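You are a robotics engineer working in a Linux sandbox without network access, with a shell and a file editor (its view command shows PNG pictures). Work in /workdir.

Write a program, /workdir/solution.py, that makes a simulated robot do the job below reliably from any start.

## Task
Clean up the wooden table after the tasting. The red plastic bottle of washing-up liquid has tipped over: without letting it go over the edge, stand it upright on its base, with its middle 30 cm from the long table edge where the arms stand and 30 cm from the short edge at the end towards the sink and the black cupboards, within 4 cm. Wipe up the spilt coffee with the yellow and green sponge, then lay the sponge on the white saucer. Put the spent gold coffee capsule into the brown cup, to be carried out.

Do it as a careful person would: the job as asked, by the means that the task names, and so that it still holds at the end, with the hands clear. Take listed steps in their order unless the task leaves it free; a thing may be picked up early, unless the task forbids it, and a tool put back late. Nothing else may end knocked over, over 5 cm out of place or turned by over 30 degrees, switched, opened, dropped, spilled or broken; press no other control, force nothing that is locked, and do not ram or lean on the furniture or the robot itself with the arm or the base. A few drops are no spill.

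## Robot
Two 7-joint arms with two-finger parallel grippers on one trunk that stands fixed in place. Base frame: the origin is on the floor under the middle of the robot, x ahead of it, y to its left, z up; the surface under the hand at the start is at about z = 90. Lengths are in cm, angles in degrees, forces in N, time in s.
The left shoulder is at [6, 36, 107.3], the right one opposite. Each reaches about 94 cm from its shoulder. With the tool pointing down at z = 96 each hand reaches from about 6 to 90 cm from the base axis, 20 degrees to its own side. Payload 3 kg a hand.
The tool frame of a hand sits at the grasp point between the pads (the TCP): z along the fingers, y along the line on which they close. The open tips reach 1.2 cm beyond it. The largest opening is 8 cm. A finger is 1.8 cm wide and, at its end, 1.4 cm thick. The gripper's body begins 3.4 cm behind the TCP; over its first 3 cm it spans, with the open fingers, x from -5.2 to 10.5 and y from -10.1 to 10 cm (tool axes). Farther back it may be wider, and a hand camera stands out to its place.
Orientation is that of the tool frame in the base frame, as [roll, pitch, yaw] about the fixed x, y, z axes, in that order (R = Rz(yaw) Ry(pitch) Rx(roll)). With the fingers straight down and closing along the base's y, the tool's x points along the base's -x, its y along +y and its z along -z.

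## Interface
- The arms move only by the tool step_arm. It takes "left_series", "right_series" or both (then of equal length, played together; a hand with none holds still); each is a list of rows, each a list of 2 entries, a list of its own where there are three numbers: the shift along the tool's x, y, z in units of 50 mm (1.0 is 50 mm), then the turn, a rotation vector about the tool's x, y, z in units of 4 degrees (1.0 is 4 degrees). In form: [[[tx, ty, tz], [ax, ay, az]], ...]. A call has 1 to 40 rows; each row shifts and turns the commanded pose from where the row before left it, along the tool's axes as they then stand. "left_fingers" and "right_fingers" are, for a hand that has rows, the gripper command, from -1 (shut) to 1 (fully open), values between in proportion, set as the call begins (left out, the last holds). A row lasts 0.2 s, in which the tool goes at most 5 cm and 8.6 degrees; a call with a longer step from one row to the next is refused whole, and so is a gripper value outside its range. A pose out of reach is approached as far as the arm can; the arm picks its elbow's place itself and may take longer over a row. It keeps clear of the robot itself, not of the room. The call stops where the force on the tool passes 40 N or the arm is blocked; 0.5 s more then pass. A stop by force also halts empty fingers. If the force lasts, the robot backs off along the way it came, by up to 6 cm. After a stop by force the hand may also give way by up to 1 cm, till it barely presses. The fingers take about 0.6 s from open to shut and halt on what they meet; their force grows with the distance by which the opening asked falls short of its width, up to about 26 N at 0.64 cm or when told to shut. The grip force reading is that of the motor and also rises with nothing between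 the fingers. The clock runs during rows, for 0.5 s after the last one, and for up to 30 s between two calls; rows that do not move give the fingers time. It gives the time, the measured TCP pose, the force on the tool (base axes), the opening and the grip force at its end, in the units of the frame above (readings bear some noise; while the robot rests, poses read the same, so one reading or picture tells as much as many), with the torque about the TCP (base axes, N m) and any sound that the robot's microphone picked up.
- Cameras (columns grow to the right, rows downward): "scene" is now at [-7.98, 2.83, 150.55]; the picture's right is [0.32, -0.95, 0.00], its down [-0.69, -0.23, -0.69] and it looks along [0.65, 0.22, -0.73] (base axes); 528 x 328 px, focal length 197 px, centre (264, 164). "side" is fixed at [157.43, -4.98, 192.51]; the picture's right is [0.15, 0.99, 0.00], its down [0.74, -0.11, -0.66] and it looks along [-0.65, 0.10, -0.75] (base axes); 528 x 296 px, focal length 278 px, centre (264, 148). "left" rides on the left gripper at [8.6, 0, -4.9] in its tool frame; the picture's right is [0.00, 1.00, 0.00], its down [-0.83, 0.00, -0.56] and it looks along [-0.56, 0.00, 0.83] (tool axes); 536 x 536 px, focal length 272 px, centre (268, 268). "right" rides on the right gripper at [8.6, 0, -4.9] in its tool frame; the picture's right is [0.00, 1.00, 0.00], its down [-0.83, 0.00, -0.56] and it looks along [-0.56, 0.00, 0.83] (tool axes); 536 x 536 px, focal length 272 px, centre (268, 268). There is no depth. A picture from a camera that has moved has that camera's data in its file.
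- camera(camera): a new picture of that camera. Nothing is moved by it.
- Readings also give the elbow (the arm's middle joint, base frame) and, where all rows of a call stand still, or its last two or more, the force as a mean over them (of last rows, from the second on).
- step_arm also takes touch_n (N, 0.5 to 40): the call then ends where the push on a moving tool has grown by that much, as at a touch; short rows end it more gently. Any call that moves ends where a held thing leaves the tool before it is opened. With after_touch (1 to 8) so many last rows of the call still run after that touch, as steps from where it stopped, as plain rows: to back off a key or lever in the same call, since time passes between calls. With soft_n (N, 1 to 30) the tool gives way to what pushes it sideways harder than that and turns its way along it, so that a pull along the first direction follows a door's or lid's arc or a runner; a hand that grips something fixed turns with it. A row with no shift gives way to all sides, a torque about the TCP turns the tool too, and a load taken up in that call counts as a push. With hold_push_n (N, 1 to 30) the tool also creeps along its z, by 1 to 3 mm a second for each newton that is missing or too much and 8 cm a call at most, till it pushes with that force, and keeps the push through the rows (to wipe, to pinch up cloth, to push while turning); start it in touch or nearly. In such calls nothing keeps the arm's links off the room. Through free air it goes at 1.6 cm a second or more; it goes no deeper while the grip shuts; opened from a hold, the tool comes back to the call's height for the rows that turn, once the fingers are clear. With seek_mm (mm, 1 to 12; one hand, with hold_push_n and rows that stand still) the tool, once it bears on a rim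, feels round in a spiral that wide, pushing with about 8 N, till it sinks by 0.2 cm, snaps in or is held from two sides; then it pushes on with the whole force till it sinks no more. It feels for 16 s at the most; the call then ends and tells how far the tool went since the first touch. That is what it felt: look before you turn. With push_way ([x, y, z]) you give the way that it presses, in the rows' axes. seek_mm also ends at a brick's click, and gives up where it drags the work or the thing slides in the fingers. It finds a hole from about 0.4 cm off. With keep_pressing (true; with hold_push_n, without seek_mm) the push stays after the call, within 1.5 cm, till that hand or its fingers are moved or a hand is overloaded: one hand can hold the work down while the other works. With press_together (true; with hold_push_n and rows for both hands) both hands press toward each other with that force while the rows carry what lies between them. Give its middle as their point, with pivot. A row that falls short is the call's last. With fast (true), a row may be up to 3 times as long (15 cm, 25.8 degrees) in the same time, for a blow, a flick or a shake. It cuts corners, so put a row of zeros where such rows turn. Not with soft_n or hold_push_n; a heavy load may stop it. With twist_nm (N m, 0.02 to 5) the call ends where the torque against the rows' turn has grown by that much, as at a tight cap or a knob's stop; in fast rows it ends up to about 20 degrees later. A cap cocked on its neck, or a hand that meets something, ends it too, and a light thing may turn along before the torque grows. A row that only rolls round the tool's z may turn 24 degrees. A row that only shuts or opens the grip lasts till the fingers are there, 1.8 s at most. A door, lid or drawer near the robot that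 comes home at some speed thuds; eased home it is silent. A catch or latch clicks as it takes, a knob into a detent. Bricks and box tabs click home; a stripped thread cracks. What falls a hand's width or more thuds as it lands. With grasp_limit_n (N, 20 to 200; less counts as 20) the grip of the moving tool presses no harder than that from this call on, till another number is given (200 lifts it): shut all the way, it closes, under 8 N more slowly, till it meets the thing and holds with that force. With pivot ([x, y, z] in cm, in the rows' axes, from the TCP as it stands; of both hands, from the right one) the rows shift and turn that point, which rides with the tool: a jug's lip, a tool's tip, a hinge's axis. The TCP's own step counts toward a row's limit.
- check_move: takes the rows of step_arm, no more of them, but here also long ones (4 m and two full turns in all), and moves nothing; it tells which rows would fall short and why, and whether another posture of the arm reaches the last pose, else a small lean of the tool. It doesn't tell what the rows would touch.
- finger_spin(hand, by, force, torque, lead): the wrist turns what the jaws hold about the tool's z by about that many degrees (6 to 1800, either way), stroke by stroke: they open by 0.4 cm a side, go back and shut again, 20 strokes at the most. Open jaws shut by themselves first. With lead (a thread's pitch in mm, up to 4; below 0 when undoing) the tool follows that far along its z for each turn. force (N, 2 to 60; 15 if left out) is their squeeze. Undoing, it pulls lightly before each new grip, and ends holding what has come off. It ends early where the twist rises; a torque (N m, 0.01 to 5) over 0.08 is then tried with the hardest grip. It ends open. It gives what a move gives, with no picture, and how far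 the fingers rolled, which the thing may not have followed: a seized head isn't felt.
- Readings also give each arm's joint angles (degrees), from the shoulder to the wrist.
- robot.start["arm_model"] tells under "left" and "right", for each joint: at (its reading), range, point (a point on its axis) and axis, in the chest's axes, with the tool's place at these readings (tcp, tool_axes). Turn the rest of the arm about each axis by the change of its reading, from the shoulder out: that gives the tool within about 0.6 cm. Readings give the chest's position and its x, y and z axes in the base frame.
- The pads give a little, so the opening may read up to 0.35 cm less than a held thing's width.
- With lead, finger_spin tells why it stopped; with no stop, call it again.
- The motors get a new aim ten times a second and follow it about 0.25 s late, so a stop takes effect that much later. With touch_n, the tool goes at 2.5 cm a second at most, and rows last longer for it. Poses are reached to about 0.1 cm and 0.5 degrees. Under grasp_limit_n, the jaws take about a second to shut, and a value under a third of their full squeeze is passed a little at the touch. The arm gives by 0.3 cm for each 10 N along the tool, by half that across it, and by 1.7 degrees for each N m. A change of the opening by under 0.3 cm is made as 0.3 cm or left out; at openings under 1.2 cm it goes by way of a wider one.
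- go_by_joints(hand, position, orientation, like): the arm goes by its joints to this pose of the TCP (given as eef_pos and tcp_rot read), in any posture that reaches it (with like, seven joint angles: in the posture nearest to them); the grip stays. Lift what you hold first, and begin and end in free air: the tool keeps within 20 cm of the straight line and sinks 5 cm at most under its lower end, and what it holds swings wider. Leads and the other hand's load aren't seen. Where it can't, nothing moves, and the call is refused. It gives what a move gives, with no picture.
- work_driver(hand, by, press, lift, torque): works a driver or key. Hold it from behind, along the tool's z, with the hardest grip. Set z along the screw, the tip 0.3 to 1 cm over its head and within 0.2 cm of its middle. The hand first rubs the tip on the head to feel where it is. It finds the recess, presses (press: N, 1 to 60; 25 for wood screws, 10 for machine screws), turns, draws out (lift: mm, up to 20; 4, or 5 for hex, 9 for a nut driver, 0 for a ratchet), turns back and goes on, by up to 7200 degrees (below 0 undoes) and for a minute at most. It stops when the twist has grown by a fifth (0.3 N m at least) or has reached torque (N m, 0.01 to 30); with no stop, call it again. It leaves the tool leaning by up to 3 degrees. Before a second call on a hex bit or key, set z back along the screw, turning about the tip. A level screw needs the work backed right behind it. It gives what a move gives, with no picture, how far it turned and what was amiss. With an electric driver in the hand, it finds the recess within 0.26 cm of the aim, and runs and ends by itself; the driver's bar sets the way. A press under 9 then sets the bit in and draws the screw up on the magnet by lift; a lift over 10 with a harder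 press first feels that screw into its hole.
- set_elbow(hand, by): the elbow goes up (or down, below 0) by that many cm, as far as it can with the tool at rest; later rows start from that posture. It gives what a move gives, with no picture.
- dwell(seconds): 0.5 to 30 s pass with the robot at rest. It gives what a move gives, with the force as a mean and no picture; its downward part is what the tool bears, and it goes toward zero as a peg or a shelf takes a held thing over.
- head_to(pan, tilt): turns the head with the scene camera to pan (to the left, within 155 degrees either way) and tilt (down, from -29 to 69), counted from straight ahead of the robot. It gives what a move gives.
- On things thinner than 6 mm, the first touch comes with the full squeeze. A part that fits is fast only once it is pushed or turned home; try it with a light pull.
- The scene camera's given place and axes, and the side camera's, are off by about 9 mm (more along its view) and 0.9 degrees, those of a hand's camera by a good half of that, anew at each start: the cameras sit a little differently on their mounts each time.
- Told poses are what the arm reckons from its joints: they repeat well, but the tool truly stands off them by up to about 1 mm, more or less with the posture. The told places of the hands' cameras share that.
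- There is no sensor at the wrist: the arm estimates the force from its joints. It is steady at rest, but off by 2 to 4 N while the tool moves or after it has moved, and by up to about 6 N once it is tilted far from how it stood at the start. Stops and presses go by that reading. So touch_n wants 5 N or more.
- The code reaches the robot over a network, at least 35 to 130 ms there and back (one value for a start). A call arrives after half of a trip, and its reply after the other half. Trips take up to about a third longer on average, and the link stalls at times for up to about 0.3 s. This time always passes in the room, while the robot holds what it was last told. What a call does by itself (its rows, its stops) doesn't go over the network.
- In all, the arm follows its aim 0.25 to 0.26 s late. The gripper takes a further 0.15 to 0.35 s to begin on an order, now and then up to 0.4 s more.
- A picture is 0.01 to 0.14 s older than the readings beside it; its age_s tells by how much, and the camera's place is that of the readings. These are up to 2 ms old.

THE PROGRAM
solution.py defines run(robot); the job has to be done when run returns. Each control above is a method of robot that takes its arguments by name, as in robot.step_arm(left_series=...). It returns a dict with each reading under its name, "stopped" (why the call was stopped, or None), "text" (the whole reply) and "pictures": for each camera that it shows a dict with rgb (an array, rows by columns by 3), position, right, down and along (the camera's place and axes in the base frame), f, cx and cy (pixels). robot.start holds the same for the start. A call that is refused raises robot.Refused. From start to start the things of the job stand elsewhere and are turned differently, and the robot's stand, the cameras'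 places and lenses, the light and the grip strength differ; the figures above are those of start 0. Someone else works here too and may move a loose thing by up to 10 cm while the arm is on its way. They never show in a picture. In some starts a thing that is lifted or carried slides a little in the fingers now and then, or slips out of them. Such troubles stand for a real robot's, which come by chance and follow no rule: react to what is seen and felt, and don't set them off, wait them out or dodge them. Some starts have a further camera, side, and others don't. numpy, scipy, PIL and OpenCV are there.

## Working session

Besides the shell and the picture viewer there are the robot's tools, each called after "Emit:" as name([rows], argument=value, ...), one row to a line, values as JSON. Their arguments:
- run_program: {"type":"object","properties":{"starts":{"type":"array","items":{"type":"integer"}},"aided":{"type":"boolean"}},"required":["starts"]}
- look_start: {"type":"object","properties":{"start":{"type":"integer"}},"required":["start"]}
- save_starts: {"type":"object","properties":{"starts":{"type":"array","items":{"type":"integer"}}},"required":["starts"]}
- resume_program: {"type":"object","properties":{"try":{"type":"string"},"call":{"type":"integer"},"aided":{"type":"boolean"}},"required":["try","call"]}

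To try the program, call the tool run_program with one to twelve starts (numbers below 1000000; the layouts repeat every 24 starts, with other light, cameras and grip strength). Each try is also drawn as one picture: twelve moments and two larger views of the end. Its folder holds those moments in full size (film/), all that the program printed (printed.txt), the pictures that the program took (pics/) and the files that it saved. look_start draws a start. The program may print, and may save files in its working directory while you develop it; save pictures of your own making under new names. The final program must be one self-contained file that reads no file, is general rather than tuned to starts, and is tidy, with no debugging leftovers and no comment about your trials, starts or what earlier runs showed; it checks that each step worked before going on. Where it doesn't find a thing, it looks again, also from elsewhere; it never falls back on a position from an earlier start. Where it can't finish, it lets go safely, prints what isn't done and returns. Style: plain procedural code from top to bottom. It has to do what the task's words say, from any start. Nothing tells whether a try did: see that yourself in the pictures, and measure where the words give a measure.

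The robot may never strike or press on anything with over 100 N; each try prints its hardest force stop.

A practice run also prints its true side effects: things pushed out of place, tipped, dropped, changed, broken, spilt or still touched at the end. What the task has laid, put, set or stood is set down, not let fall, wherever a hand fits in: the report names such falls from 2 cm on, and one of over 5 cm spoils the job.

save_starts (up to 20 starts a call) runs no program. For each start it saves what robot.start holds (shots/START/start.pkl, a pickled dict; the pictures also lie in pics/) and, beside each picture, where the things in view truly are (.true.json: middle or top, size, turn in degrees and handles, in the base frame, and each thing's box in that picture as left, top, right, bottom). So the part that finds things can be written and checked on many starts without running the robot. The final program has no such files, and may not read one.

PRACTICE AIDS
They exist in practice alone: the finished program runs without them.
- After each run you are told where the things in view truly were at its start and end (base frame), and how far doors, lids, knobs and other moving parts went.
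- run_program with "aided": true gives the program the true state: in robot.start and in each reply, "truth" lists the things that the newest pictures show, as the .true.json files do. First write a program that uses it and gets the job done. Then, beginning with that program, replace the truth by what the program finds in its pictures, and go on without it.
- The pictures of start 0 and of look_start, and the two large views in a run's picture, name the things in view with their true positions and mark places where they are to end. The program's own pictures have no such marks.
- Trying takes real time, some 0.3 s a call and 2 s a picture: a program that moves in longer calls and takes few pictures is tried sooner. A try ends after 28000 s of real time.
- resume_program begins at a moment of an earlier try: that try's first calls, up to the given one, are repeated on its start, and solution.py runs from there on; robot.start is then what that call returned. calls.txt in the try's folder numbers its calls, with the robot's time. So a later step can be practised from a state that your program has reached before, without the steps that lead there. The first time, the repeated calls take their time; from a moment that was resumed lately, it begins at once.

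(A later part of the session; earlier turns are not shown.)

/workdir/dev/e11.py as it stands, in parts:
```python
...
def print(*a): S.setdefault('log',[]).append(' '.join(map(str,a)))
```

Emit:
run_program(starts=[156,157,158,159,160,161,162,163,164,165,166,167])

```text
start 156: the program ran to its end; ended at 267 s after 131 calls; force stops 0; side effects: saucer was pushed out of place; picture: runs/045_start156/film.png
truly, at the start (base frame, cm): washing-up liquid middle [47.9, 11.0, 92.5], turned -86.0 degrees; tasting table top [70.0, 12.4, 90.0], turned -90.0 degrees; sponge middle [34.0, 67.0, 91.6]; saucer middle [57.6, 8.5, 92.1], turned -117.0 degrees; coffee capsule middle [71.4, 43.9, 91.3], turned -136.0 degrees; coffee cup middle [96.5, 26.2, 92.9], turned -20.0 degrees; tamper middle [32.0, 10.2, 94.1], turned -90.0 degrees; kitchen scale tare button middle [47.4, 54.7, 91.9], slid to -0.0 (shut 0.0, open 0.2); kitchen scale middle [56.0, 60.2, 90.9], turned -90.0 degrees
truly, at the end (base frame, cm): washing-up liquid middle [50.0, -17.5, 101.2], turned -11.0 degrees; tasting table top [70.0, 12.4, 90.0], turned -90.0 degrees; sponge middle [58.0, 7.9, 92.7]; saucer middle [58.0, 8.1, 91.0], turned -119.0 degrees; coffee capsule middle [96.8, 25.6, 92.0], turned -132.0 degrees; coffee cup middle [96.5, 26.2, 92.9], turned -21.0 degrees; kitchen scale tare button middle [47.4, 54.7, 91.9], slid to -0.0 (shut 0.0, open 0.2)
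truly, parts that move: kitchen scale tare button slides from 0 (shut) to 2 (open) mm: -0 at the start, -0 to -0 on the way, -0 at the end
All done.

start 157: the program ran to its end; ended at 268 s after 129 calls; force stops 0; side effects: none; picture: runs/045_start157/film.png
truly, at the start (base frame, cm): washing-up liquid middle [49.1, 3.1, 92.5], turned -91.0 degrees; tasting table top [70.0, 12.5, 90.0], turned -90.0 degrees; sponge middle [28.7, 24.1, 91.6]; saucer middle [60.0, 12.3, 91.0], turned -55.0 degrees; coffee capsule middle [70.0, -2.4, 91.3], turned 42.0 degrees; coffee cup middle [83.5, 19.1, 92.9], turned 10.0 degrees; kitchen scale tare button middle [50.6, 47.5, 91.9], slid to -0.0 (shut 0.0, open 0.2); server lid middle [88.3, 43.3, 101.7], turned -86.0 degrees; kitchen scale middle [59.2, 53.0, 90.9], turned -90.0 degrees; tamper middle [35.1, 3.0, 94.1], turned -90.0 degrees; coffee server middle [88.2, 44.4, 96.0], turned -86.0 degrees
truly, at the end (base frame, cm): washing-up liquid middle [50.0, -17.3, 101.3], turned -11.0 degrees; tasting table top [70.0, 12.5, 90.0], turned -90.0 degrees; sponge middle [59.9, 12.3, 92.7]; saucer middle [60.0, 12.3, 91.0], turned -55.0 degrees; coffee capsule middle [84.9, 19.2, 92.0], turned 62.0 degrees; coffee cup middle [83.5, 19.1, 92.9], turned 10.0 degrees; kitchen scale tare button middle [50.6, 47.5, 91.9], slid to -0.0 (shut 0.0, open 0.2)
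truly, parts that move: kitchen scale tare button slides from 0 (shut) to 2 (open) mm: -0 at the start, -0 to -0 on the way, -0 at the end
All done.

start 158: the program ran to its end; ended at 340 s after 158 calls; force stops 0; side effects: saucer was pushed out of place; picture: runs/045_start158/film.png
truly, at the start (base frame, cm): washing-up liquid middle [53.6, -9.0, 92.5], turned -96.0 degrees; tasting table top [70.0, 2.5, 90.0], turned -90.0 degrees; sponge middle [45.3, 27.1, 91.6]; saucer middle [55.7, -3.2, 93.6], turned 138.0 degrees; coffee capsule middle [83.1, -0.2, 91.3], turned -146.0 degrees; coffee cup middle [95.5, 10.9, 92.9], turned -165.0 degrees; kitchen scale tare button middle [54.2, 37.5, 91.9], slid to -0.0 (shut 0.0, open 0.2); tamper middle [38.8, -7.0, 94.1], turned -90.0 degrees; coffee bag middle [89.2, -13.1, 99.2], turned -109.0 degrees
truly, at the end (base frame, cm): washing-up liquid middle [50.0, -27.7, 101.2], turned -17.0 degrees; tasting table top [70.0, 2.5, 90.0], turned -90.0 degrees; sponge middle [56.5, -5.2, 93.6]; saucer middle [56.3, -4.7, 91.0], turned 147.0 degrees; coffee capsule middle [93.6, 10.8, 92.0], turned -155.0 degrees; coffee cup middle [95.4, 11.0, 92.9], turned -164.0 degrees
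truly, parts that move: kitchen scale tare button slides from 0 (shut) to 2 (open) mm: -0 at the start, -0 to -0 on the way, -0 at the end
All done.

start 159: the program ran to its end; ended at 312 s after 156 calls; force stops 0; side effects: none; picture: runs/045_start159/film.png
truly, at the start (base frame, cm): washing-up liquid middle [45.9, -10.3, 92.5], turned -91.0 degrees; tasting table top [70.0, -7.5, 90.0], turned -90.0 degrees; sponge middle [32.9, 21.1, 91.6]; saucer middle [58.7, 4.1, 91.0], turned -115.0 degrees; coffee capsule middle [79.1, -4.1, 91.3], turned -154.0 degrees; coffee cup middle [92.7, -2.4, 92.9], turned 27.0 degrees; tamper middle [31.9, -10.4, 94.1], turned -90.0 degrees; kitchen scale tare button middle [47.4, 34.1, 91.9], slid to -0.0 (shut 0.0, open 0.2)
truly, at the end (base frame, cm): washing-up liquid middle [50.5, -37.3, 101.2], turned -44.0 degrees; tasting table top [70.0, -7.5, 90.0], turned -90.0 degrees; sponge middle [58.7, 4.1, 92.7]; saucer middle [58.7, 4.1, 91.0], turned -116.0 degrees; coffee capsule middle [94.2, -1.8, 92.0], turned -148.0 degrees; coffee cup middle [92.7, -2.4, 92.9], turned 27.0 degrees
truly, parts that move: kitchen scale tare button slides from 0 (shut) to 2 (open) mm: -0 at the start, -0 to -0 on the way, -0 at the end
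Looking again: the capsule is not in the hand.
All done.

start 160: the program ran to its end; ended at 339 s after 164 calls; force stops 0; side effects: none; picture: runs/045_start160/film.png
truly, at the start (base frame, cm): washing-up liquid middle [55.9, -3.7, 92.5], turned -91.0 degrees; tasting table top [80.0, 2.4, 90.0], turned -90.0 degrees; sponge middle [36.5, 23.7, 91.6]; saucer middle [69.2, 24.7, 91.0], turned 122.0 degrees; coffee capsule middle [58.1, 10.3, 91.3], turned -12.0 degrees; coffee cup middle [91.5, 7.3, 92.9], turned -102.0 degrees; kitchen scale tare button middle [57.4, 40.7, 91.9], slid to -0.0 (shut 0.0, open 0.2); tamper middle [41.9, -3.8, 94.1], turned -90.0 degrees; kitchen scale middle [66.0, 46.2, 90.9], turned -90.0 degrees
truly, at the end (base frame, cm): washing-up liquid middle [59.8, -28.4, 101.2], turned -20.0 degrees; tasting table top [80.0, 2.4, 90.0], turned -90.0 degrees; sponge middle [69.1, 24.5, 92.7]; saucer middle [69.2, 24.7, 91.0], turned 122.0 degrees; coffee capsule middle [91.9, 6.3, 92.0], turned -26.0 degrees; coffee cup middle [91.5, 7.3, 92.9], turned -102.0 degrees
truly, parts that move: kitchen scale tare button slides from 0 (shut) to 2 (open) mm: -0 at the start, -0 to -0 on the way, -0 at the end
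Looking again: the bottle is not in the hand.
All done.

start 161: the program ran to its end; ended at 268 s after 129 calls; force stops 0; side effects: none; picture: runs/045_start161/film.png
truly, at the start (base frame, cm): washing-up liquid middle [46.6, -1.7, 93.5], turned -90.0 degrees; tasting table top [70.0, 2.4, 90.0], turned -90.0 degrees; sponge middle [30.9, 53.1, 91.6]; saucer middle [52.5, -1.9, 91.7], turned -153.0 degrees; coffee capsule middle [76.7, 13.9, 91.3], turned -147.0 degrees; coffee cup middle [94.5, 7.9, 92.9], turned 132.0 degrees; kitchen scale tare button middle [47.4, 42.8, 91.9], slid to -0.0 (shut 0.0, open 0.2); tamper middle [32.0, -1.7, 94.1], turned -90.0 degrees
truly, at the end (base frame, cm): washing-up liquid middle [50.1, -27.8, 101.2], turned -22.0 degrees; tasting table top [70.0, 2.4, 90.0], turned -90.0 degrees; sponge middle [52.2, -1.7, 92.7]; saucer middle [52.7, -1.8, 91.0], turned -153.0 degrees; coffee capsule middle [93.2, 9.1, 92.0], turned -149.0 degrees; coffee cup middle [94.5, 7.9, 92.9], turned 132.0 degrees
truly, parts that move: kitchen scale tare button slides from 0 (shut) to 2 (open) mm: -0 at the start, -0 to -0 on the way, -0 at the end
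All done.

start 162: the program ran to its end; ended at 268 s after 129 calls; force stops 0; side effects: none; picture: runs/045_start162/film.png
truly, at the start (base frame, cm): washing-up liquid middle [56.3, -36.9, 92.5], turned -91.0 degrees; tasting table top [70.0, -27.6, 90.0], turned -90.0 degrees; sponge middle [29.7, -4.5, 91.6]; saucer middle [63.0, -18.6, 91.0], turned -3.0 degrees; coffee capsule middle [89.2, -11.6, 91.3], turned -138.0 degrees; coffee cup middle [99.1, -28.8, 92.9], turned -94.0 degrees; tamper middle [42.3, -37.0, 94.1], turned -90.0 degrees
truly, at the end (base frame, cm): washing-up liquid middle [49.7, -58.0, 101.2], turned -60.0 degrees; tasting table top [70.0, -27.6, 90.0], turned -90.0 degrees; sponge middle [62.8, -18.6, 92.7]; saucer middle [62.9, -18.6, 91.0], turned -3.0 degrees; coffee capsule middle [98.9, -30.1, 92.0], turned 138.0 degrees; coffee cup middle [99.1, -28.8, 92.9], turned -94.0 degrees
truly, parts that move: kitchen scale tare button slides from 0 (shut) to 2 (open) mm: -0 at the start, -0 to -0 on the way, -0 at the end
All done.

start 163: the program ran to its end; ended at 331 s after 155 calls; force stops 0; side effects: saucer was pushed out of place; picture: runs/045_start163/film.png
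truly, at the start (base frame, cm): washing-up liquid middle [46.6, 2.9, 92.5], turned -108.0 degrees; tasting table top [70.0, 7.5, 90.0], turned -90.0 degrees; sponge middle [34.1, 30.9, 91.6]; saucer middle [55.2, 5.7, 93.5], turned -44.0 degrees; coffee capsule middle [51.0, 30.1, 91.3], turned 27.0 degrees; coffee cup middle [94.8, 24.4, 92.9], turned 10.0 degrees; tamper middle [32.0, 4.4, 94.1], turned -90.0 degrees; kitchen scale tare button middle [47.4, 48.9, 91.9], slid to -0.0 (shut 0.0, open 0.2); kitchen scale middle [56.0, 54.4, 90.9], turned -90.0 degrees
truly, at the end (base frame, cm): washing-up liquid middle [49.9, -23.2, 101.2], turned -11.0 degrees; tasting table top [70.0, 7.5, 90.0], turned -90.0 degrees; sponge middle [56.5, 4.6, 93.6]; saucer middle [56.5, 4.7, 91.0], turned -28.0 degrees; coffee capsule middle [95.7, 24.3, 92.0], turned 71.0 degrees; coffee cup middle [94.8, 24.4, 92.9], turned 10.0 degrees; kitchen scale tare button middle [47.4, 48.9, 91.9], slid to -0.0 (shut 0.0, open 0.2)
truly, parts that move: kitchen scale tare button slides from 0 (shut) to 2 (open) mm: -0 at the start, -0 to -0 on the way, -0 at the end
All done.

start 164: the program ran to its end; ended at 268 s after 129 calls; force stops 0; side effects: none; picture: runs/045_start164/film.png
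truly, at the start (base frame, cm): washing-up liquid middle [55.3, -6.9, 92.5], turned -91.0 degrees; tasting table top [70.0, 2.5, 90.0], turned -90.0 degrees; sponge middle [34.6, 40.4, 91.6]; saucer middle [52.7, 25.4, 91.0], turned -90.0 degrees; coffee capsule middle [60.1, -1.9, 91.3], turned -13.0 degrees; coffee cup middle [94.3, 14.9, 92.9], turned 100.0 degrees; kitchen scale tare button middle [56.8, 37.5, 91.9], slid to -0.0 (shut 0.0, open 0.2); kitchen scale middle [65.4, 43.0, 90.9], turned -90.0 degrees; tamper middle [41.3, -7.0, 94.1], turned -90.0 degrees
truly, at the end (base frame, cm): washing-up liquid middle [49.7, -27.7, 101.2], turned -22.0 degrees; tasting table top [70.0, 2.5, 90.0], turned -90.0 degrees; sponge middle [52.9, 25.0, 92.7]; saucer middle [52.7, 25.4, 91.0], turned -90.0 degrees; coffee capsule middle [93.9, 15.8, 92.0], turned 46.0 degrees; coffee cup middle [94.3, 14.9, 92.9], turned 100.0 degrees
truly, parts that move: kitchen scale tare button slides from 0 (shut) to 2 (open) mm: -0 at the start, -0 to -0 on the way, -0 at the end
All done.

start 165: the program ran to its end; ended at 269 s after 129 calls; force stops 0; side effects: none; picture: runs/045_start165/film.png
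truly, at the start (base frame, cm): washing-up liquid middle [59.4, 3.1, 92.5], turned -91.0 degrees; tasting table top [75.0, 12.5, 90.0], turned -90.0 degrees; sponge middle [36.4, 36.6, 91.6]; saucer middle [66.3, 20.1, 91.0], turned -22.0 degrees; coffee capsule middle [76.7, 4.7, 91.3], turned -26.0 degrees; coffee cup middle [95.2, 26.9, 92.9], turned 179.0 degrees; tamper middle [45.4, 3.0, 94.1], turned -90.0 degrees; kitchen scale tare button middle [60.9, 47.5, 91.9], slid to -0.0 (shut 0.0, open 0.2); coffee bag middle [94.2, -3.1, 99.2], turned -109.0 degrees
truly, at the end (base frame, cm): washing-up liquid middle [54.9, -18.0, 101.2], turned -12.0 degrees; tasting table top [75.0, 12.5, 90.0], turned -90.0 degrees; sponge middle [66.8, 20.1, 92.7]; saucer middle [66.4, 20.2, 91.0], turned -22.0 degrees; coffee capsule middle [94.7, 27.2, 92.0], turned 30.0 degrees; coffee cup middle [95.2, 26.8, 92.9], turned 180.0 degrees
truly, parts that move: kitchen scale tare button slides from 0 (shut) to 2 (open) mm: -0 at the start, -0 to -0 on the way, -0 at the end
All done.

start 166: the program ran to its end; ended at 344 s after 164 calls; force stops 0; side effects: none; picture: runs/045_start166/film.png
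truly, at the start (base frame, cm): washing-up liquid middle [55.9, -6.9, 92.5], turned -91.0 degrees; tasting table top [70.0, 2.5, 90.0], turned -90.0 degrees; sponge middle [44.2, 52.4, 91.6]; saucer middle [55.9, 11.7, 91.0], turned -28.0 degrees; coffee capsule middle [74.5, -12.4, 91.3], turned 116.0 degrees; coffee cup middle [92.3, 10.1, 92.9], turned 6.0 degrees; kitchen scale tare button middle [57.4, 37.5, 91.9], slid to -0.0 (shut 0.0, open 0.2); kitchen scale middle [66.0, 43.0, 90.9], turned -90.0 degrees; tamper middle [41.9, -7.0, 94.1], turned -90.0 degrees; server lid middle [88.3, 33.3, 101.7], turned -86.0 degrees
truly, at the end (base frame, cm): washing-up liquid middle [49.8, -27.8, 101.2], turned -22.0 degrees; tasting table top [70.0, 2.5, 90.0], turned -90.0 degrees; sponge middle [55.7, 11.8, 92.7]; saucer middle [55.8, 11.8, 91.0], turned -29.0 degrees; coffee capsule middle [93.7, 10.2, 92.0], turned 136.0 degrees; coffee cup middle [92.3, 10.1, 92.9], turned 6.0 degrees
truly, parts that move: kitchen scale tare button slides from 0 (shut) to 2 (open) mm: -0 at the start, -0 to -0 on the way, -0 at the end
Looking again: the bottle is not in the hand.
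All done.

start 167: the program ran to its end; ended at 269 s after 129 calls; force stops 0; side effects: none; picture: runs/045_start167/film.png
truly, at the start (base frame, cm): washing-up liquid middle [50.0, 13.1, 92.5], turned -91.0 degrees; tasting table top [70.0, 22.4, 90.0], turned -90.0 degrees; sponge middle [35.3, 72.0, 91.6]; saucer middle [64.8, 43.6, 91.0], turned 170.0 degrees; coffee capsule middle [65.4, 14.2, 91.3], turned -23.0 degrees; coffee cup middle [100.3, 29.7, 92.9], turned 116.0 degrees; kitchen scale tare button middle [51.5, 57.5, 91.9], slid to -0.0 (shut 0.0, open 0.2); tamper middle [36.0, 13.0, 94.1], turned -90.0 degrees
truly, at the end (base frame, cm): washing-up liquid middle [49.7, -8.0, 101.2], turned 0.0 degrees; tasting table top [70.0, 22.4, 90.0], turned -90.0 degrees; sponge middle [65.0, 43.5, 92.7]; saucer middle [64.8, 43.6, 91.0], turned 170.0 degrees; coffee capsule middle [99.8, 30.9, 92.0], turned -10.0 degrees; coffee cup middle [100.3, 29.7, 92.9], turned 116.0 degrees; kitchen scale tare button middle [51.5, 57.5, 91.9], slid to -0.0 (shut 0.0, open 0.2)
truly, parts that move: kitchen scale tare button slides from 0 (shut) to 2 (open) mm: -0 at the start, -0 to -0 on the way, -0 at the end
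All done.
```

```bash
cd /workdir && cmp solution.py dev/solution_045.py && cmp solution.py runs/045_start167/solution.py && echo same && python3 dev/top.py 045
```

```text
same
```

View /workdir/dev/m.png

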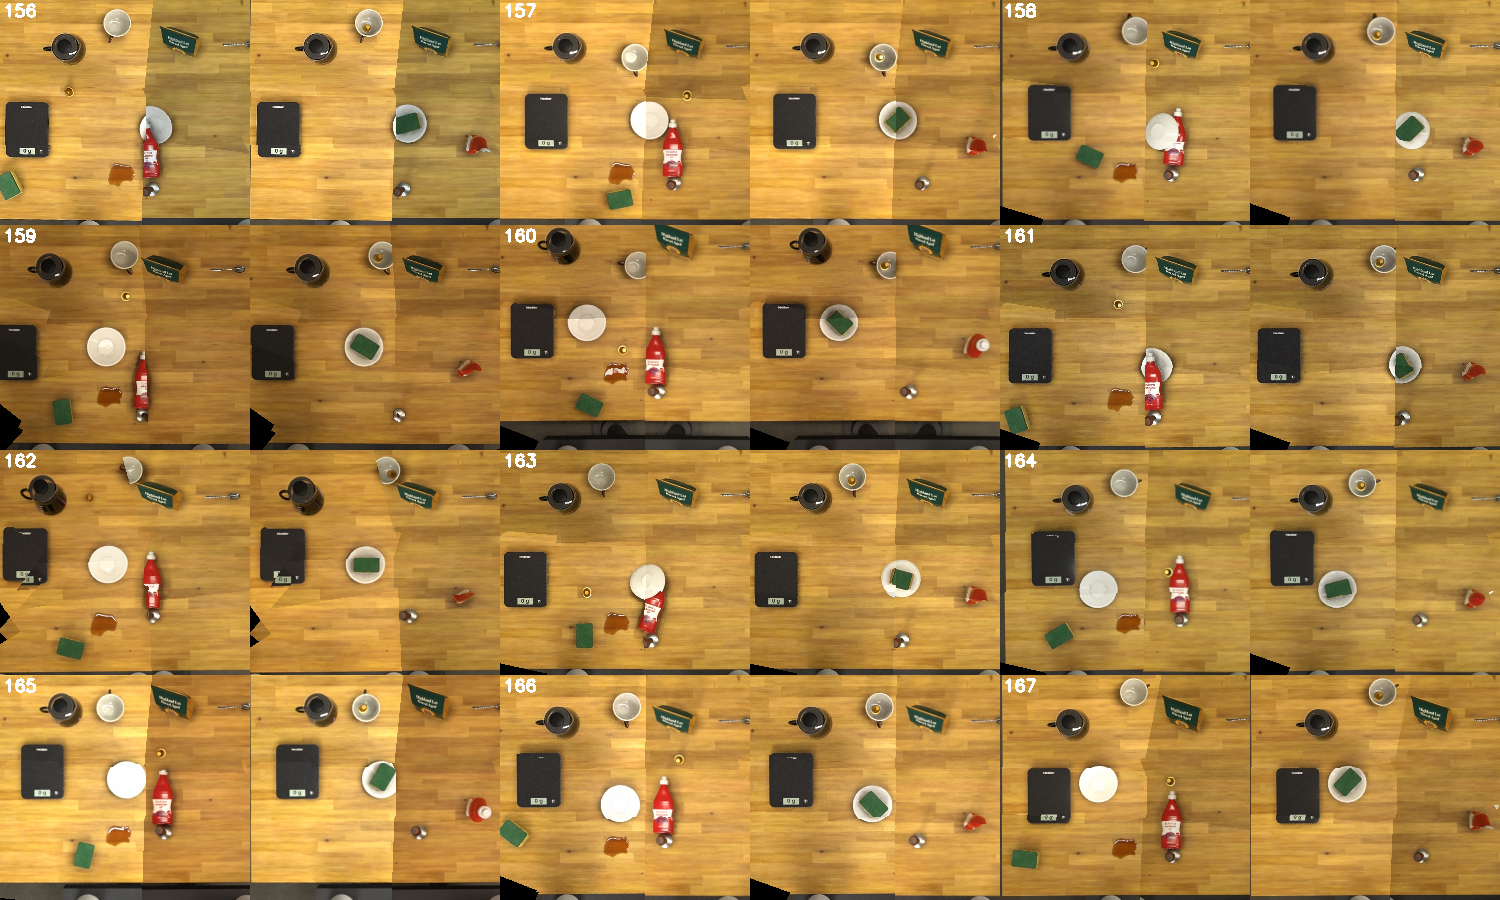

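```bash
cd /workdir && cmp solution.py dev/solution_045.py && echo same && wc -l solution.py && ls runs | tail -3
```

```text
same
1486 solution.py
045_start165
045_start166
045_start167
```

Emit:
run_program(starts=[168,169,170,171,172,173,174,175,176,177,178,179], aided=false)

```text
start 168: the program ran to its end; ended at 266 s after 129 calls; force stops 0; side effects: none; picture: runs/046_start168/film.png
truly, at the start (base frame, cm): washing-up liquid middle [49.9, 13.1, 92.5], turned -91.0 degrees; tasting table top [70.0, 22.5, 90.0], turned -90.0 degrees; sponge middle [29.1, 53.3, 91.6]; saucer middle [77.1, 35.9, 91.0], turned -175.0 degrees; coffee capsule middle [63.7, 10.3, 91.3], turned 37.0 degrees; coffee cup middle [98.1, 22.7, 92.9], turned 102.0 degrees; tamper middle [35.9, 13.0, 94.1], turned -90.0 degrees
truly, at the end (base frame, cm): washing-up liquid middle [49.6, -8.3, 101.2], turned 1.0 degrees; tasting table top [70.0, 22.5, 90.0], turned -90.0 degrees; sponge middle [77.2, 36.0, 92.7]; saucer middle [77.1, 35.9, 91.0], turned -176.0 degrees; coffee capsule middle [98.5, 23.4, 92.0], turned 27.0 degrees; coffee cup middle [98.1, 22.7, 92.9], turned 102.0 degrees; kitchen scale tare button middle [51.4, 57.5, 91.9], slid to -0.0 (shut 0.0, open 0.2)
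truly, parts that move: kitchen scale tare button slides from 0 (shut) to 2 (open) mm: -0 at the start, -0 to -0 on the way, -0 at the end
All done.

start 169: the program ran to its end; ended at 263 s after 129 calls; force stops 0; side effects: none; picture: runs/046_start169/film.png
truly, at the start (base frame, cm): washing-up liquid middle [45.9, 6.8, 92.5], turned -91.0 degrees; tasting table top [70.0, 12.5, 90.0], turned -90.0 degrees; sponge middle [29.7, 57.1, 91.6]; saucer middle [55.2, 33.2, 91.0], turned -117.0 degrees; coffee capsule middle [62.1, 15.3, 91.3], turned -115.0 degrees; coffee cup middle [96.0, 21.3, 92.9], turned -142.0 degrees; kitchen scale tare button middle [47.4, 51.2, 91.9], slid to -0.0 (shut 0.0, open 0.2); tamper middle [31.9, 6.7, 94.1], turned -90.0 degrees; kitchen scale middle [56.0, 56.7, 90.9], turned -90.0 degrees
truly, at the end (base frame, cm): washing-up liquid middle [49.8, -17.6, 101.2], turned -10.0 degrees; tasting table top [70.0, 12.5, 90.0], turned -90.0 degrees; sponge middle [55.3, 33.0, 92.7]; saucer middle [55.2, 33.2, 91.0], turned -118.0 degrees; coffee capsule middle [95.4, 20.3, 92.0], turned -98.0 degrees; coffee cup middle [96.0, 21.3, 92.9], turned -142.0 degrees; kitchen scale tare button middle [47.4, 51.2, 91.9], slid to -0.0 (shut 0.0, open 0.2)
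truly, parts that move: kitchen scale tare button slides from 0 (shut) to 2 (open) mm: -0 at the start, -0 to -0 on the way, -0 at the end
All done.

start 170: the program ran to its end; ended at 259 s after 129 calls; force stops 0; side effects: none; picture: runs/046_start170/film.png
truly, at the start (base frame, cm): washing-up liquid middle [50.9, 2.0, 92.5], turned -91.0 degrees; tasting table top [75.0, 7.5, 90.0], turned -90.0 degrees; sponge middle [34.9, 53.4, 91.6]; saucer middle [65.4, 18.9, 91.0], turned 83.0 degrees; coffee capsule middle [95.7, 21.8, 91.3], turned -72.0 degrees; coffee cup middle [91.2, 7.3, 92.9], turned -164.0 degrees; kitchen scale tare button middle [52.4, 46.4, 91.9], slid to -0.0 (shut 0.0, open 0.2); tamper middle [36.9, 1.9, 94.1], turned -90.0 degrees; kitchen scale middle [61.0, 51.9, 90.9], turned -90.0 degrees
truly, at the end (base frame, cm): washing-up liquid middle [54.8, -22.8, 101.2], turned -17.0 degrees; tasting table top [75.0, 7.5, 90.0], turned -90.0 degrees; sponge middle [65.7, 18.7, 92.7]; saucer middle [65.5, 18.9, 91.0], turned 82.0 degrees; coffee capsule middle [90.0, 6.8, 92.0], turned -88.0 degrees; coffee cup middle [91.2, 7.3, 92.9], turned -164.0 degrees
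truly, parts that move: kitchen scale tare button slides from 0 (shut) to 2 (open) mm: -0 at the start, -0 to -0 on the way, -0 at the end
All done.

start 171: the program ran to its end; ended at 314 s after 157 calls; force stops 0; side effects: saucer was pushed out of place; picture: runs/046_start171/film.png
truly, at the start (base frame, cm): washing-up liquid middle [52.8, 17.9, 92.5], turned -115.0 degrees; tasting table top [70.0, 32.4, 90.0], turned -90.0 degrees; sponge middle [24.9, 66.3, 91.6]; saucer middle [57.3, 22.8, 93.5], turned -3.0 degrees; coffee capsule middle [77.0, 21.8, 91.3], turned 127.0 degrees; coffee cup middle [100.6, 32.5, 92.9], turned 179.0 degrees; kitchen scale tare button middle [50.0, 67.5, 91.9], slid to -0.0 (shut 0.0, open 0.2); tamper middle [34.6, 23.0, 94.1], turned -90.0 degrees
truly, at the end (base frame, cm): washing-up liquid middle [49.7, 2.3, 101.2], turned 9.0 degrees; tasting table top [70.0, 32.4, 90.0], turned -90.0 degrees; sponge middle [57.6, 22.1, 93.6]; saucer middle [57.5, 22.4, 91.0], turned 6.0 degrees; coffee capsule middle [99.0, 32.6, 92.0], turned 112.0 degrees; coffee cup middle [100.6, 32.5, 92.9], turned 179.0 degrees; kitchen scale tare button middle [50.0, 67.5, 91.9], slid to -0.0 (shut 0.0, open 0.2)
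truly, parts that move: kitchen scale tare button slides from 0 (shut) to 2 (open) mm: -0 at the start, -0 to -0 on the way, -0 at the end
All done.

start 172: the program ran to its end; ended at 261 s after 130 calls; force stops 0; side effects: none; picture: runs/046_start172/film.png
truly, at the start (base frame, cm): washing-up liquid middle [55.2, 3.1, 92.5], turned -91.0 degrees; tasting table top [70.0, 12.4, 90.0], turned -90.0 degrees; sponge middle [42.7, 41.2, 91.6]; saucer middle [62.8, 22.6, 91.0], turned -54.0 degrees; coffee capsule middle [71.4, 39.4, 91.3], turned -38.0 degrees; coffee cup middle [91.0, 17.8, 92.9], turned 123.0 degrees; tamper middle [41.2, 3.0, 94.1], turned -90.0 degrees; kitchen scale tare button middle [56.7, 47.5, 91.9], slid to -0.0 (shut 0.0, open 0.2); kitchen scale middle [65.3, 53.0, 90.9], turned -90.0 degrees
truly, at the end (base frame, cm): washing-up liquid middle [50.0, -18.9, 101.2], turned -12.0 degrees; tasting table top [70.0, 12.4, 90.0], turned -90.0 degrees; sponge middle [62.9, 22.2, 92.7]; saucer middle [62.8, 22.5, 91.0], turned -54.0 degrees; coffee capsule middle [90.7, 19.0, 92.0], turned -125.0 degrees; coffee cup middle [91.0, 17.8, 92.9], turned 123.0 degrees
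truly, parts that move: kitchen scale tare button slides from 0 (shut) to 2 (open) mm: -0 at the start, -0 to -0 on the way, -0 at the end
All done.

start 173: the program ran to its end; ended at 276 s after 129 calls; force stops 0; side effects: none; picture: runs/046_start173/film.png
truly, at the start (base frame, cm): washing-up liquid middle [55.5, -36.9, 92.5], turned -91.0 degrees; tasting table top [70.0, -27.6, 90.0], turned -90.0 degrees; sponge middle [25.1, -3.8, 91.6]; saucer middle [65.9, -12.4, 91.0], turned -109.0 degrees; coffee capsule middle [83.9, -15.6, 91.3], turned -117.0 degrees; coffee cup middle [99.4, -19.5, 92.9], turned 156.0 degrees; tamper middle [41.5, -37.0, 94.1], turned -90.0 degrees; kitchen scale tare button middle [57.0, 7.5, 91.9], slid to -0.0 (shut 0.0, open 0.2); kitchen scale middle [65.6, 13.0, 90.9], turned -90.0 degrees
truly, at the end (base frame, cm): washing-up liquid middle [49.7, -57.8, 101.2], turned -59.0 degrees; tasting table top [70.0, -27.6, 90.0], turned -90.0 degrees; sponge middle [65.7, -12.3, 92.7]; saucer middle [65.9, -12.4, 91.0], turned -109.0 degrees; coffee capsule middle [98.2, -18.9, 92.0], turned -120.0 degrees; coffee cup middle [99.4, -19.4, 92.9], turned 156.0 degrees; tamper middle [41.4, -37.0, 94.1], turned -90.0 degrees
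truly, parts that move: kitchen scale tare button slides from 0 (shut) to 2 (open) mm: -0 at the start, -0 to -0 on the way, -0 at the end
All done.

start 174: the program ran to its end; ended at 328 s after 160 calls; force stops 0; side effects: none; picture: runs/046_start174/film.png
truly, at the start (base frame, cm): washing-up liquid middle [58.9, -7.1, 92.5], turned -90.0 degrees; tasting table top [70.0, 2.4, 90.0], turned -90.0 degrees; sponge middle [44.1, 38.5, 91.6]; saucer middle [56.2, 10.0, 91.0], turned -79.0 degrees; coffee capsule middle [75.7, -49.9, 91.3], turned 47.0 degrees; coffee cup middle [94.2, 6.8, 92.9], turned -108.0 degrees; tamper middle [42.8, -7.0, 94.1], turned -90.0 degrees; kitchen scale tare button middle [58.2, 37.5, 91.9], slid to -0.0 (shut 0.0, open 0.2); coffee bag middle [89.2, -13.1, 99.2], turned -109.0 degrees
truly, at the end (base frame, cm): washing-up liquid middle [50.2, -28.0, 101.2], turned -26.0 degrees; tasting table top [70.0, 2.4, 90.0], turned -90.0 degrees; sponge middle [56.2, 9.7, 92.7]; saucer middle [56.2, 10.0, 91.0], turned -79.0 degrees; coffee capsule middle [94.1, 5.5, 92.0], turned 83.0 degrees; coffee cup middle [94.2, 6.8, 92.9], turned -108.0 degrees
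truly, parts that move: kitchen scale tare button slides from 0 (shut) to 2 (open) mm: -0 at the start, -0 to -0 on the way, -0 at the end
Looking again: the capsule is not in the hand.
All done.

start 175: the program ran to its end; ended at 322 s after 160 calls; force stops 0; side effects: none; picture: runs/046_start175/film.png
truly, at the start (base frame, cm): washing-up liquid middle [49.7, -16.9, 92.5], turned -91.0 degrees; tasting table top [70.0, -7.5, 90.0], turned -90.0 degrees; sponge middle [24.7, 34.6, 91.6]; saucer middle [64.9, 10.8, 91.0], turned 91.0 degrees; coffee capsule middle [75.8, 6.9, 91.3], turned 84.0 degrees; coffee cup middle [91.5, -4.1, 92.9], turned 22.0 degrees; kitchen scale tare button middle [51.2, 27.5, 91.9], slid to -0.0 (shut 0.0, open 0.2); tamper middle [35.7, -17.0, 94.1], turned -90.0 degrees; kitchen scale middle [59.8, 33.0, 90.9], turned -90.0 degrees; coffee bag middle [89.2, -23.1, 99.2], turned -109.0 degrees; server lid middle [88.3, 23.3, 101.7], turned -86.0 degrees; coffee server middle [88.2, 24.4, 96.0], turned -86.0 degrees
truly, at the end (base frame, cm): washing-up liquid middle [50.1, -37.3, 101.2], turned -27.0 degrees; tasting table top [70.0, -7.5, 90.0], turned -90.0 degrees; sponge middle [64.7, 10.7, 92.7]; saucer middle [64.9, 10.8, 91.0], turned 91.0 degrees; coffee capsule middle [93.4, -3.5, 92.0], turned 79.0 degrees; coffee cup middle [91.5, -4.1, 92.9], turned 23.0 degrees
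truly, parts that move: kitchen scale tare button slides from 0 (shut) to 2 (open) mm: -0 at the start, -0 to -0 on the way, -0 at the end
Looking again: the bottle is not in the hand.
All done.

start 176: the program ran to its end; ended at 272 s after 129 calls; force stops 0; side effects: none; picture: runs/046_start176/film.png
truly, at the start (base frame, cm): washing-up liquid middle [50.9, 1.6, 92.5], turned -91.0 degrees; tasting table top [75.0, 7.5, 90.0], turned -90.0 degrees; sponge middle [47.9, 36.2, 91.6]; saucer middle [74.5, 29.6, 91.0], turned 167.0 degrees; coffee capsule middle [68.9, 6.0, 91.3], turned 120.0 degrees; coffee cup middle [95.2, 22.0, 92.9], turned 175.0 degrees; tamper middle [36.9, 1.5, 94.1], turned -90.0 degrees; kitchen scale tare button middle [52.4, 46.0, 91.9], slid to -0.0 (shut 0.0, open 0.2); kitchen scale middle [61.0, 51.5, 90.9], turned -90.0 degrees
truly, at the end (base frame, cm): washing-up liquid middle [54.6, -23.0, 101.2], turned -18.0 degrees; tasting table top [75.0, 7.5, 90.0], turned -90.0 degrees; sponge middle [74.4, 29.7, 92.7]; saucer middle [74.5, 29.6, 91.0], turned 167.0 degrees; coffee capsule middle [93.6, 22.0, 92.0], turned 174.0 degrees; coffee cup middle [95.2, 22.0, 92.9], turned 175.0 degrees
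truly, parts that move: kitchen scale tare button slides from 0 (shut) to 2 (open) mm: -0 at the start, -0 to -0 on the way, -0 at the end
All done.

start 177: the program ran to its end; ended at 424 s after 199 calls; force stops 0; side effects: none; picture: runs/046_start177/film.png
truly, at the start (base frame, cm): washing-up liquid middle [48.9, 3.1, 92.5], turned -91.0 degrees; tasting table top [70.0, 12.4, 90.0], turned -90.0 degrees; sponge middle [38.7, 56.2, 91.6]; saucer middle [60.6, 16.6, 91.0], turned 15.0 degrees; coffee capsule middle [76.7, 39.6, 91.3], turned 177.0 degrees; coffee cup middle [99.5, 21.3, 92.9], turned -128.0 degrees; tamper middle [34.9, 3.0, 94.1], turned -90.0 degrees; kitchen scale tare button middle [50.4, 47.5, 91.9], slid to -0.0 (shut 0.0, open 0.2); kitchen scale middle [59.0, 53.0, 90.9], turned -90.0 degrees
truly, at the end (base frame, cm): washing-up liquid middle [49.9, -17.7, 101.2], turned 170.0 degrees; tasting table top [70.0, 12.4, 90.0], turned -90.0 degrees; sponge middle [60.4, 16.3, 92.7]; saucer middle [60.7, 16.5, 91.0], turned 15.0 degrees; coffee capsule middle [98.0, 20.3, 92.0], turned 164.0 degrees; coffee cup middle [99.5, 21.3, 92.9], turned -128.0 degrees; kitchen scale tare button middle [50.4, 47.5, 91.9], slid to -0.0 (shut 0.0, open 0.2)
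truly, parts that move: kitchen scale tare button slides from 0 (shut) to 2 (open) mm: -0 at the start, -0 to -0 on the way, -0 at the end
Looking again: the bottle is not in the hand.
All done.

start 178: the program ran to its end; ended at 340 s after 162 calls; force stops 0; side effects: none; picture: runs/046_start178/film.png
truly, at the start (base frame, cm): washing-up liquid middle [53.6, 3.1, 92.5], turned -91.0 degrees; tasting table top [70.0, 12.5, 90.0], turned -90.0 degrees; sponge middle [39.3, 36.6, 91.6]; saucer middle [59.9, 32.9, 91.0], turned 112.0 degrees; coffee capsule middle [78.4, 22.7, 91.3], turned 15.0 degrees; coffee cup middle [99.0, 15.6, 92.9], turned -157.0 degrees; tamper middle [39.6, 3.0, 94.1], turned -90.0 degrees; kitchen scale tare button middle [55.1, 47.5, 91.9], slid to -0.0 (shut 0.0, open 0.2); kitchen scale middle [63.7, 53.0, 90.9], turned -90.0 degrees
truly, at the end (base frame, cm): washing-up liquid middle [49.9, -17.9, 101.2], turned -10.0 degrees; tasting table top [70.0, 12.5, 90.0], turned -90.0 degrees; sponge middle [65.3, 33.7, 92.7]; saucer middle [65.3, 33.8, 91.0], turned 111.0 degrees; coffee capsule middle [98.2, 15.0, 92.0], turned 6.0 degrees; coffee cup middle [99.0, 15.6, 92.9], turned -157.0 degrees
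truly, parts that move: kitchen scale tare button slides from 0 (shut) to 2 (open) mm: -0 at the start, -0 to -0 on the way, -0 at the end
Looking again: the saucer is no longer where it was.
All done.

start 179: the program ran to its end; ended at 342 s after 160 calls; force stops 0; side effects: none; picture: runs/046_start179/film.png
truly, at the start (base frame, cm): washing-up liquid middle [57.3, 0.2, 92.5], turned -106.0 degrees; tasting table top [80.0, 7.5, 90.0], turned -90.0 degrees; sponge middle [44.0, 61.5, 91.6]; saucer middle [68.7, 8.3, 91.0], turned 156.0 degrees; coffee capsule middle [89.5, -7.4, 91.3], turned 61.0 degrees; coffee cup middle [96.8, 9.2, 92.9], turned -157.0 degrees; tamper middle [42.0, 1.2, 94.1], turned -90.0 degrees; kitchen scale tare button middle [57.4, 45.7, 91.9], slid to -0.0 (shut 0.0, open 0.2)
truly, at the end (base frame, cm): washing-up liquid middle [59.8, -23.1, 101.2], turned -21.0 degrees; tasting table top [80.0, 7.5, 90.0], turned -90.0 degrees; sponge middle [68.6, 8.0, 92.7]; saucer middle [68.6, 8.2, 91.0], turned 156.0 degrees; coffee capsule middle [96.3, 8.3, 92.0], turned 172.0 degrees; coffee cup middle [96.8, 9.1, 92.9], turned -159.0 degrees
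truly, parts that move: kitchen scale tare button slides from 0 (shut) to 2 (open) mm: -0 at the start, -0 to -0 on the way, -0 at the end
All done.
```

```bash
cd /workdir && python3 dev/top.py 046 && ls -la dev/m.png && python3 - <<'E'
import math
d={168:(49.6,-8.3,70,22.5),169:(49.8,-17.6,70,12.5),170:(54.8,-22.8,75,7.5),171:(49.7,2.3,70,32.4),172:(50,-18.9,70,12.4),173:(49.7,-57.8,70,-27.6),174:(50.2,-28,70,2.4),175:(50.1,-37.3,70,-7.5),176:(54.6,-23,75,7.5),177:(49.9,-17.7,70,12.4),178:(49.9,-17.9,70,12.5),179:(59.8,-23.1,80,7.5)}
for k,(x,y,a,b) in d.items(): print(k, round(math.hypot(x-a+20,y-b+30),2))
E
cmp solution.py runs/046_start179/solution.py && echo same
```

```text
-rw-r--r-- 1 agent agent 2022176 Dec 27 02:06 dev/m.png
168 0.89
169 0.22
170 0.36
171 0.32
172 1.3
173 0.36
174 0.45
175 0.22
176 0.64
177 0.14
178 0.41
179 0.63
same
```

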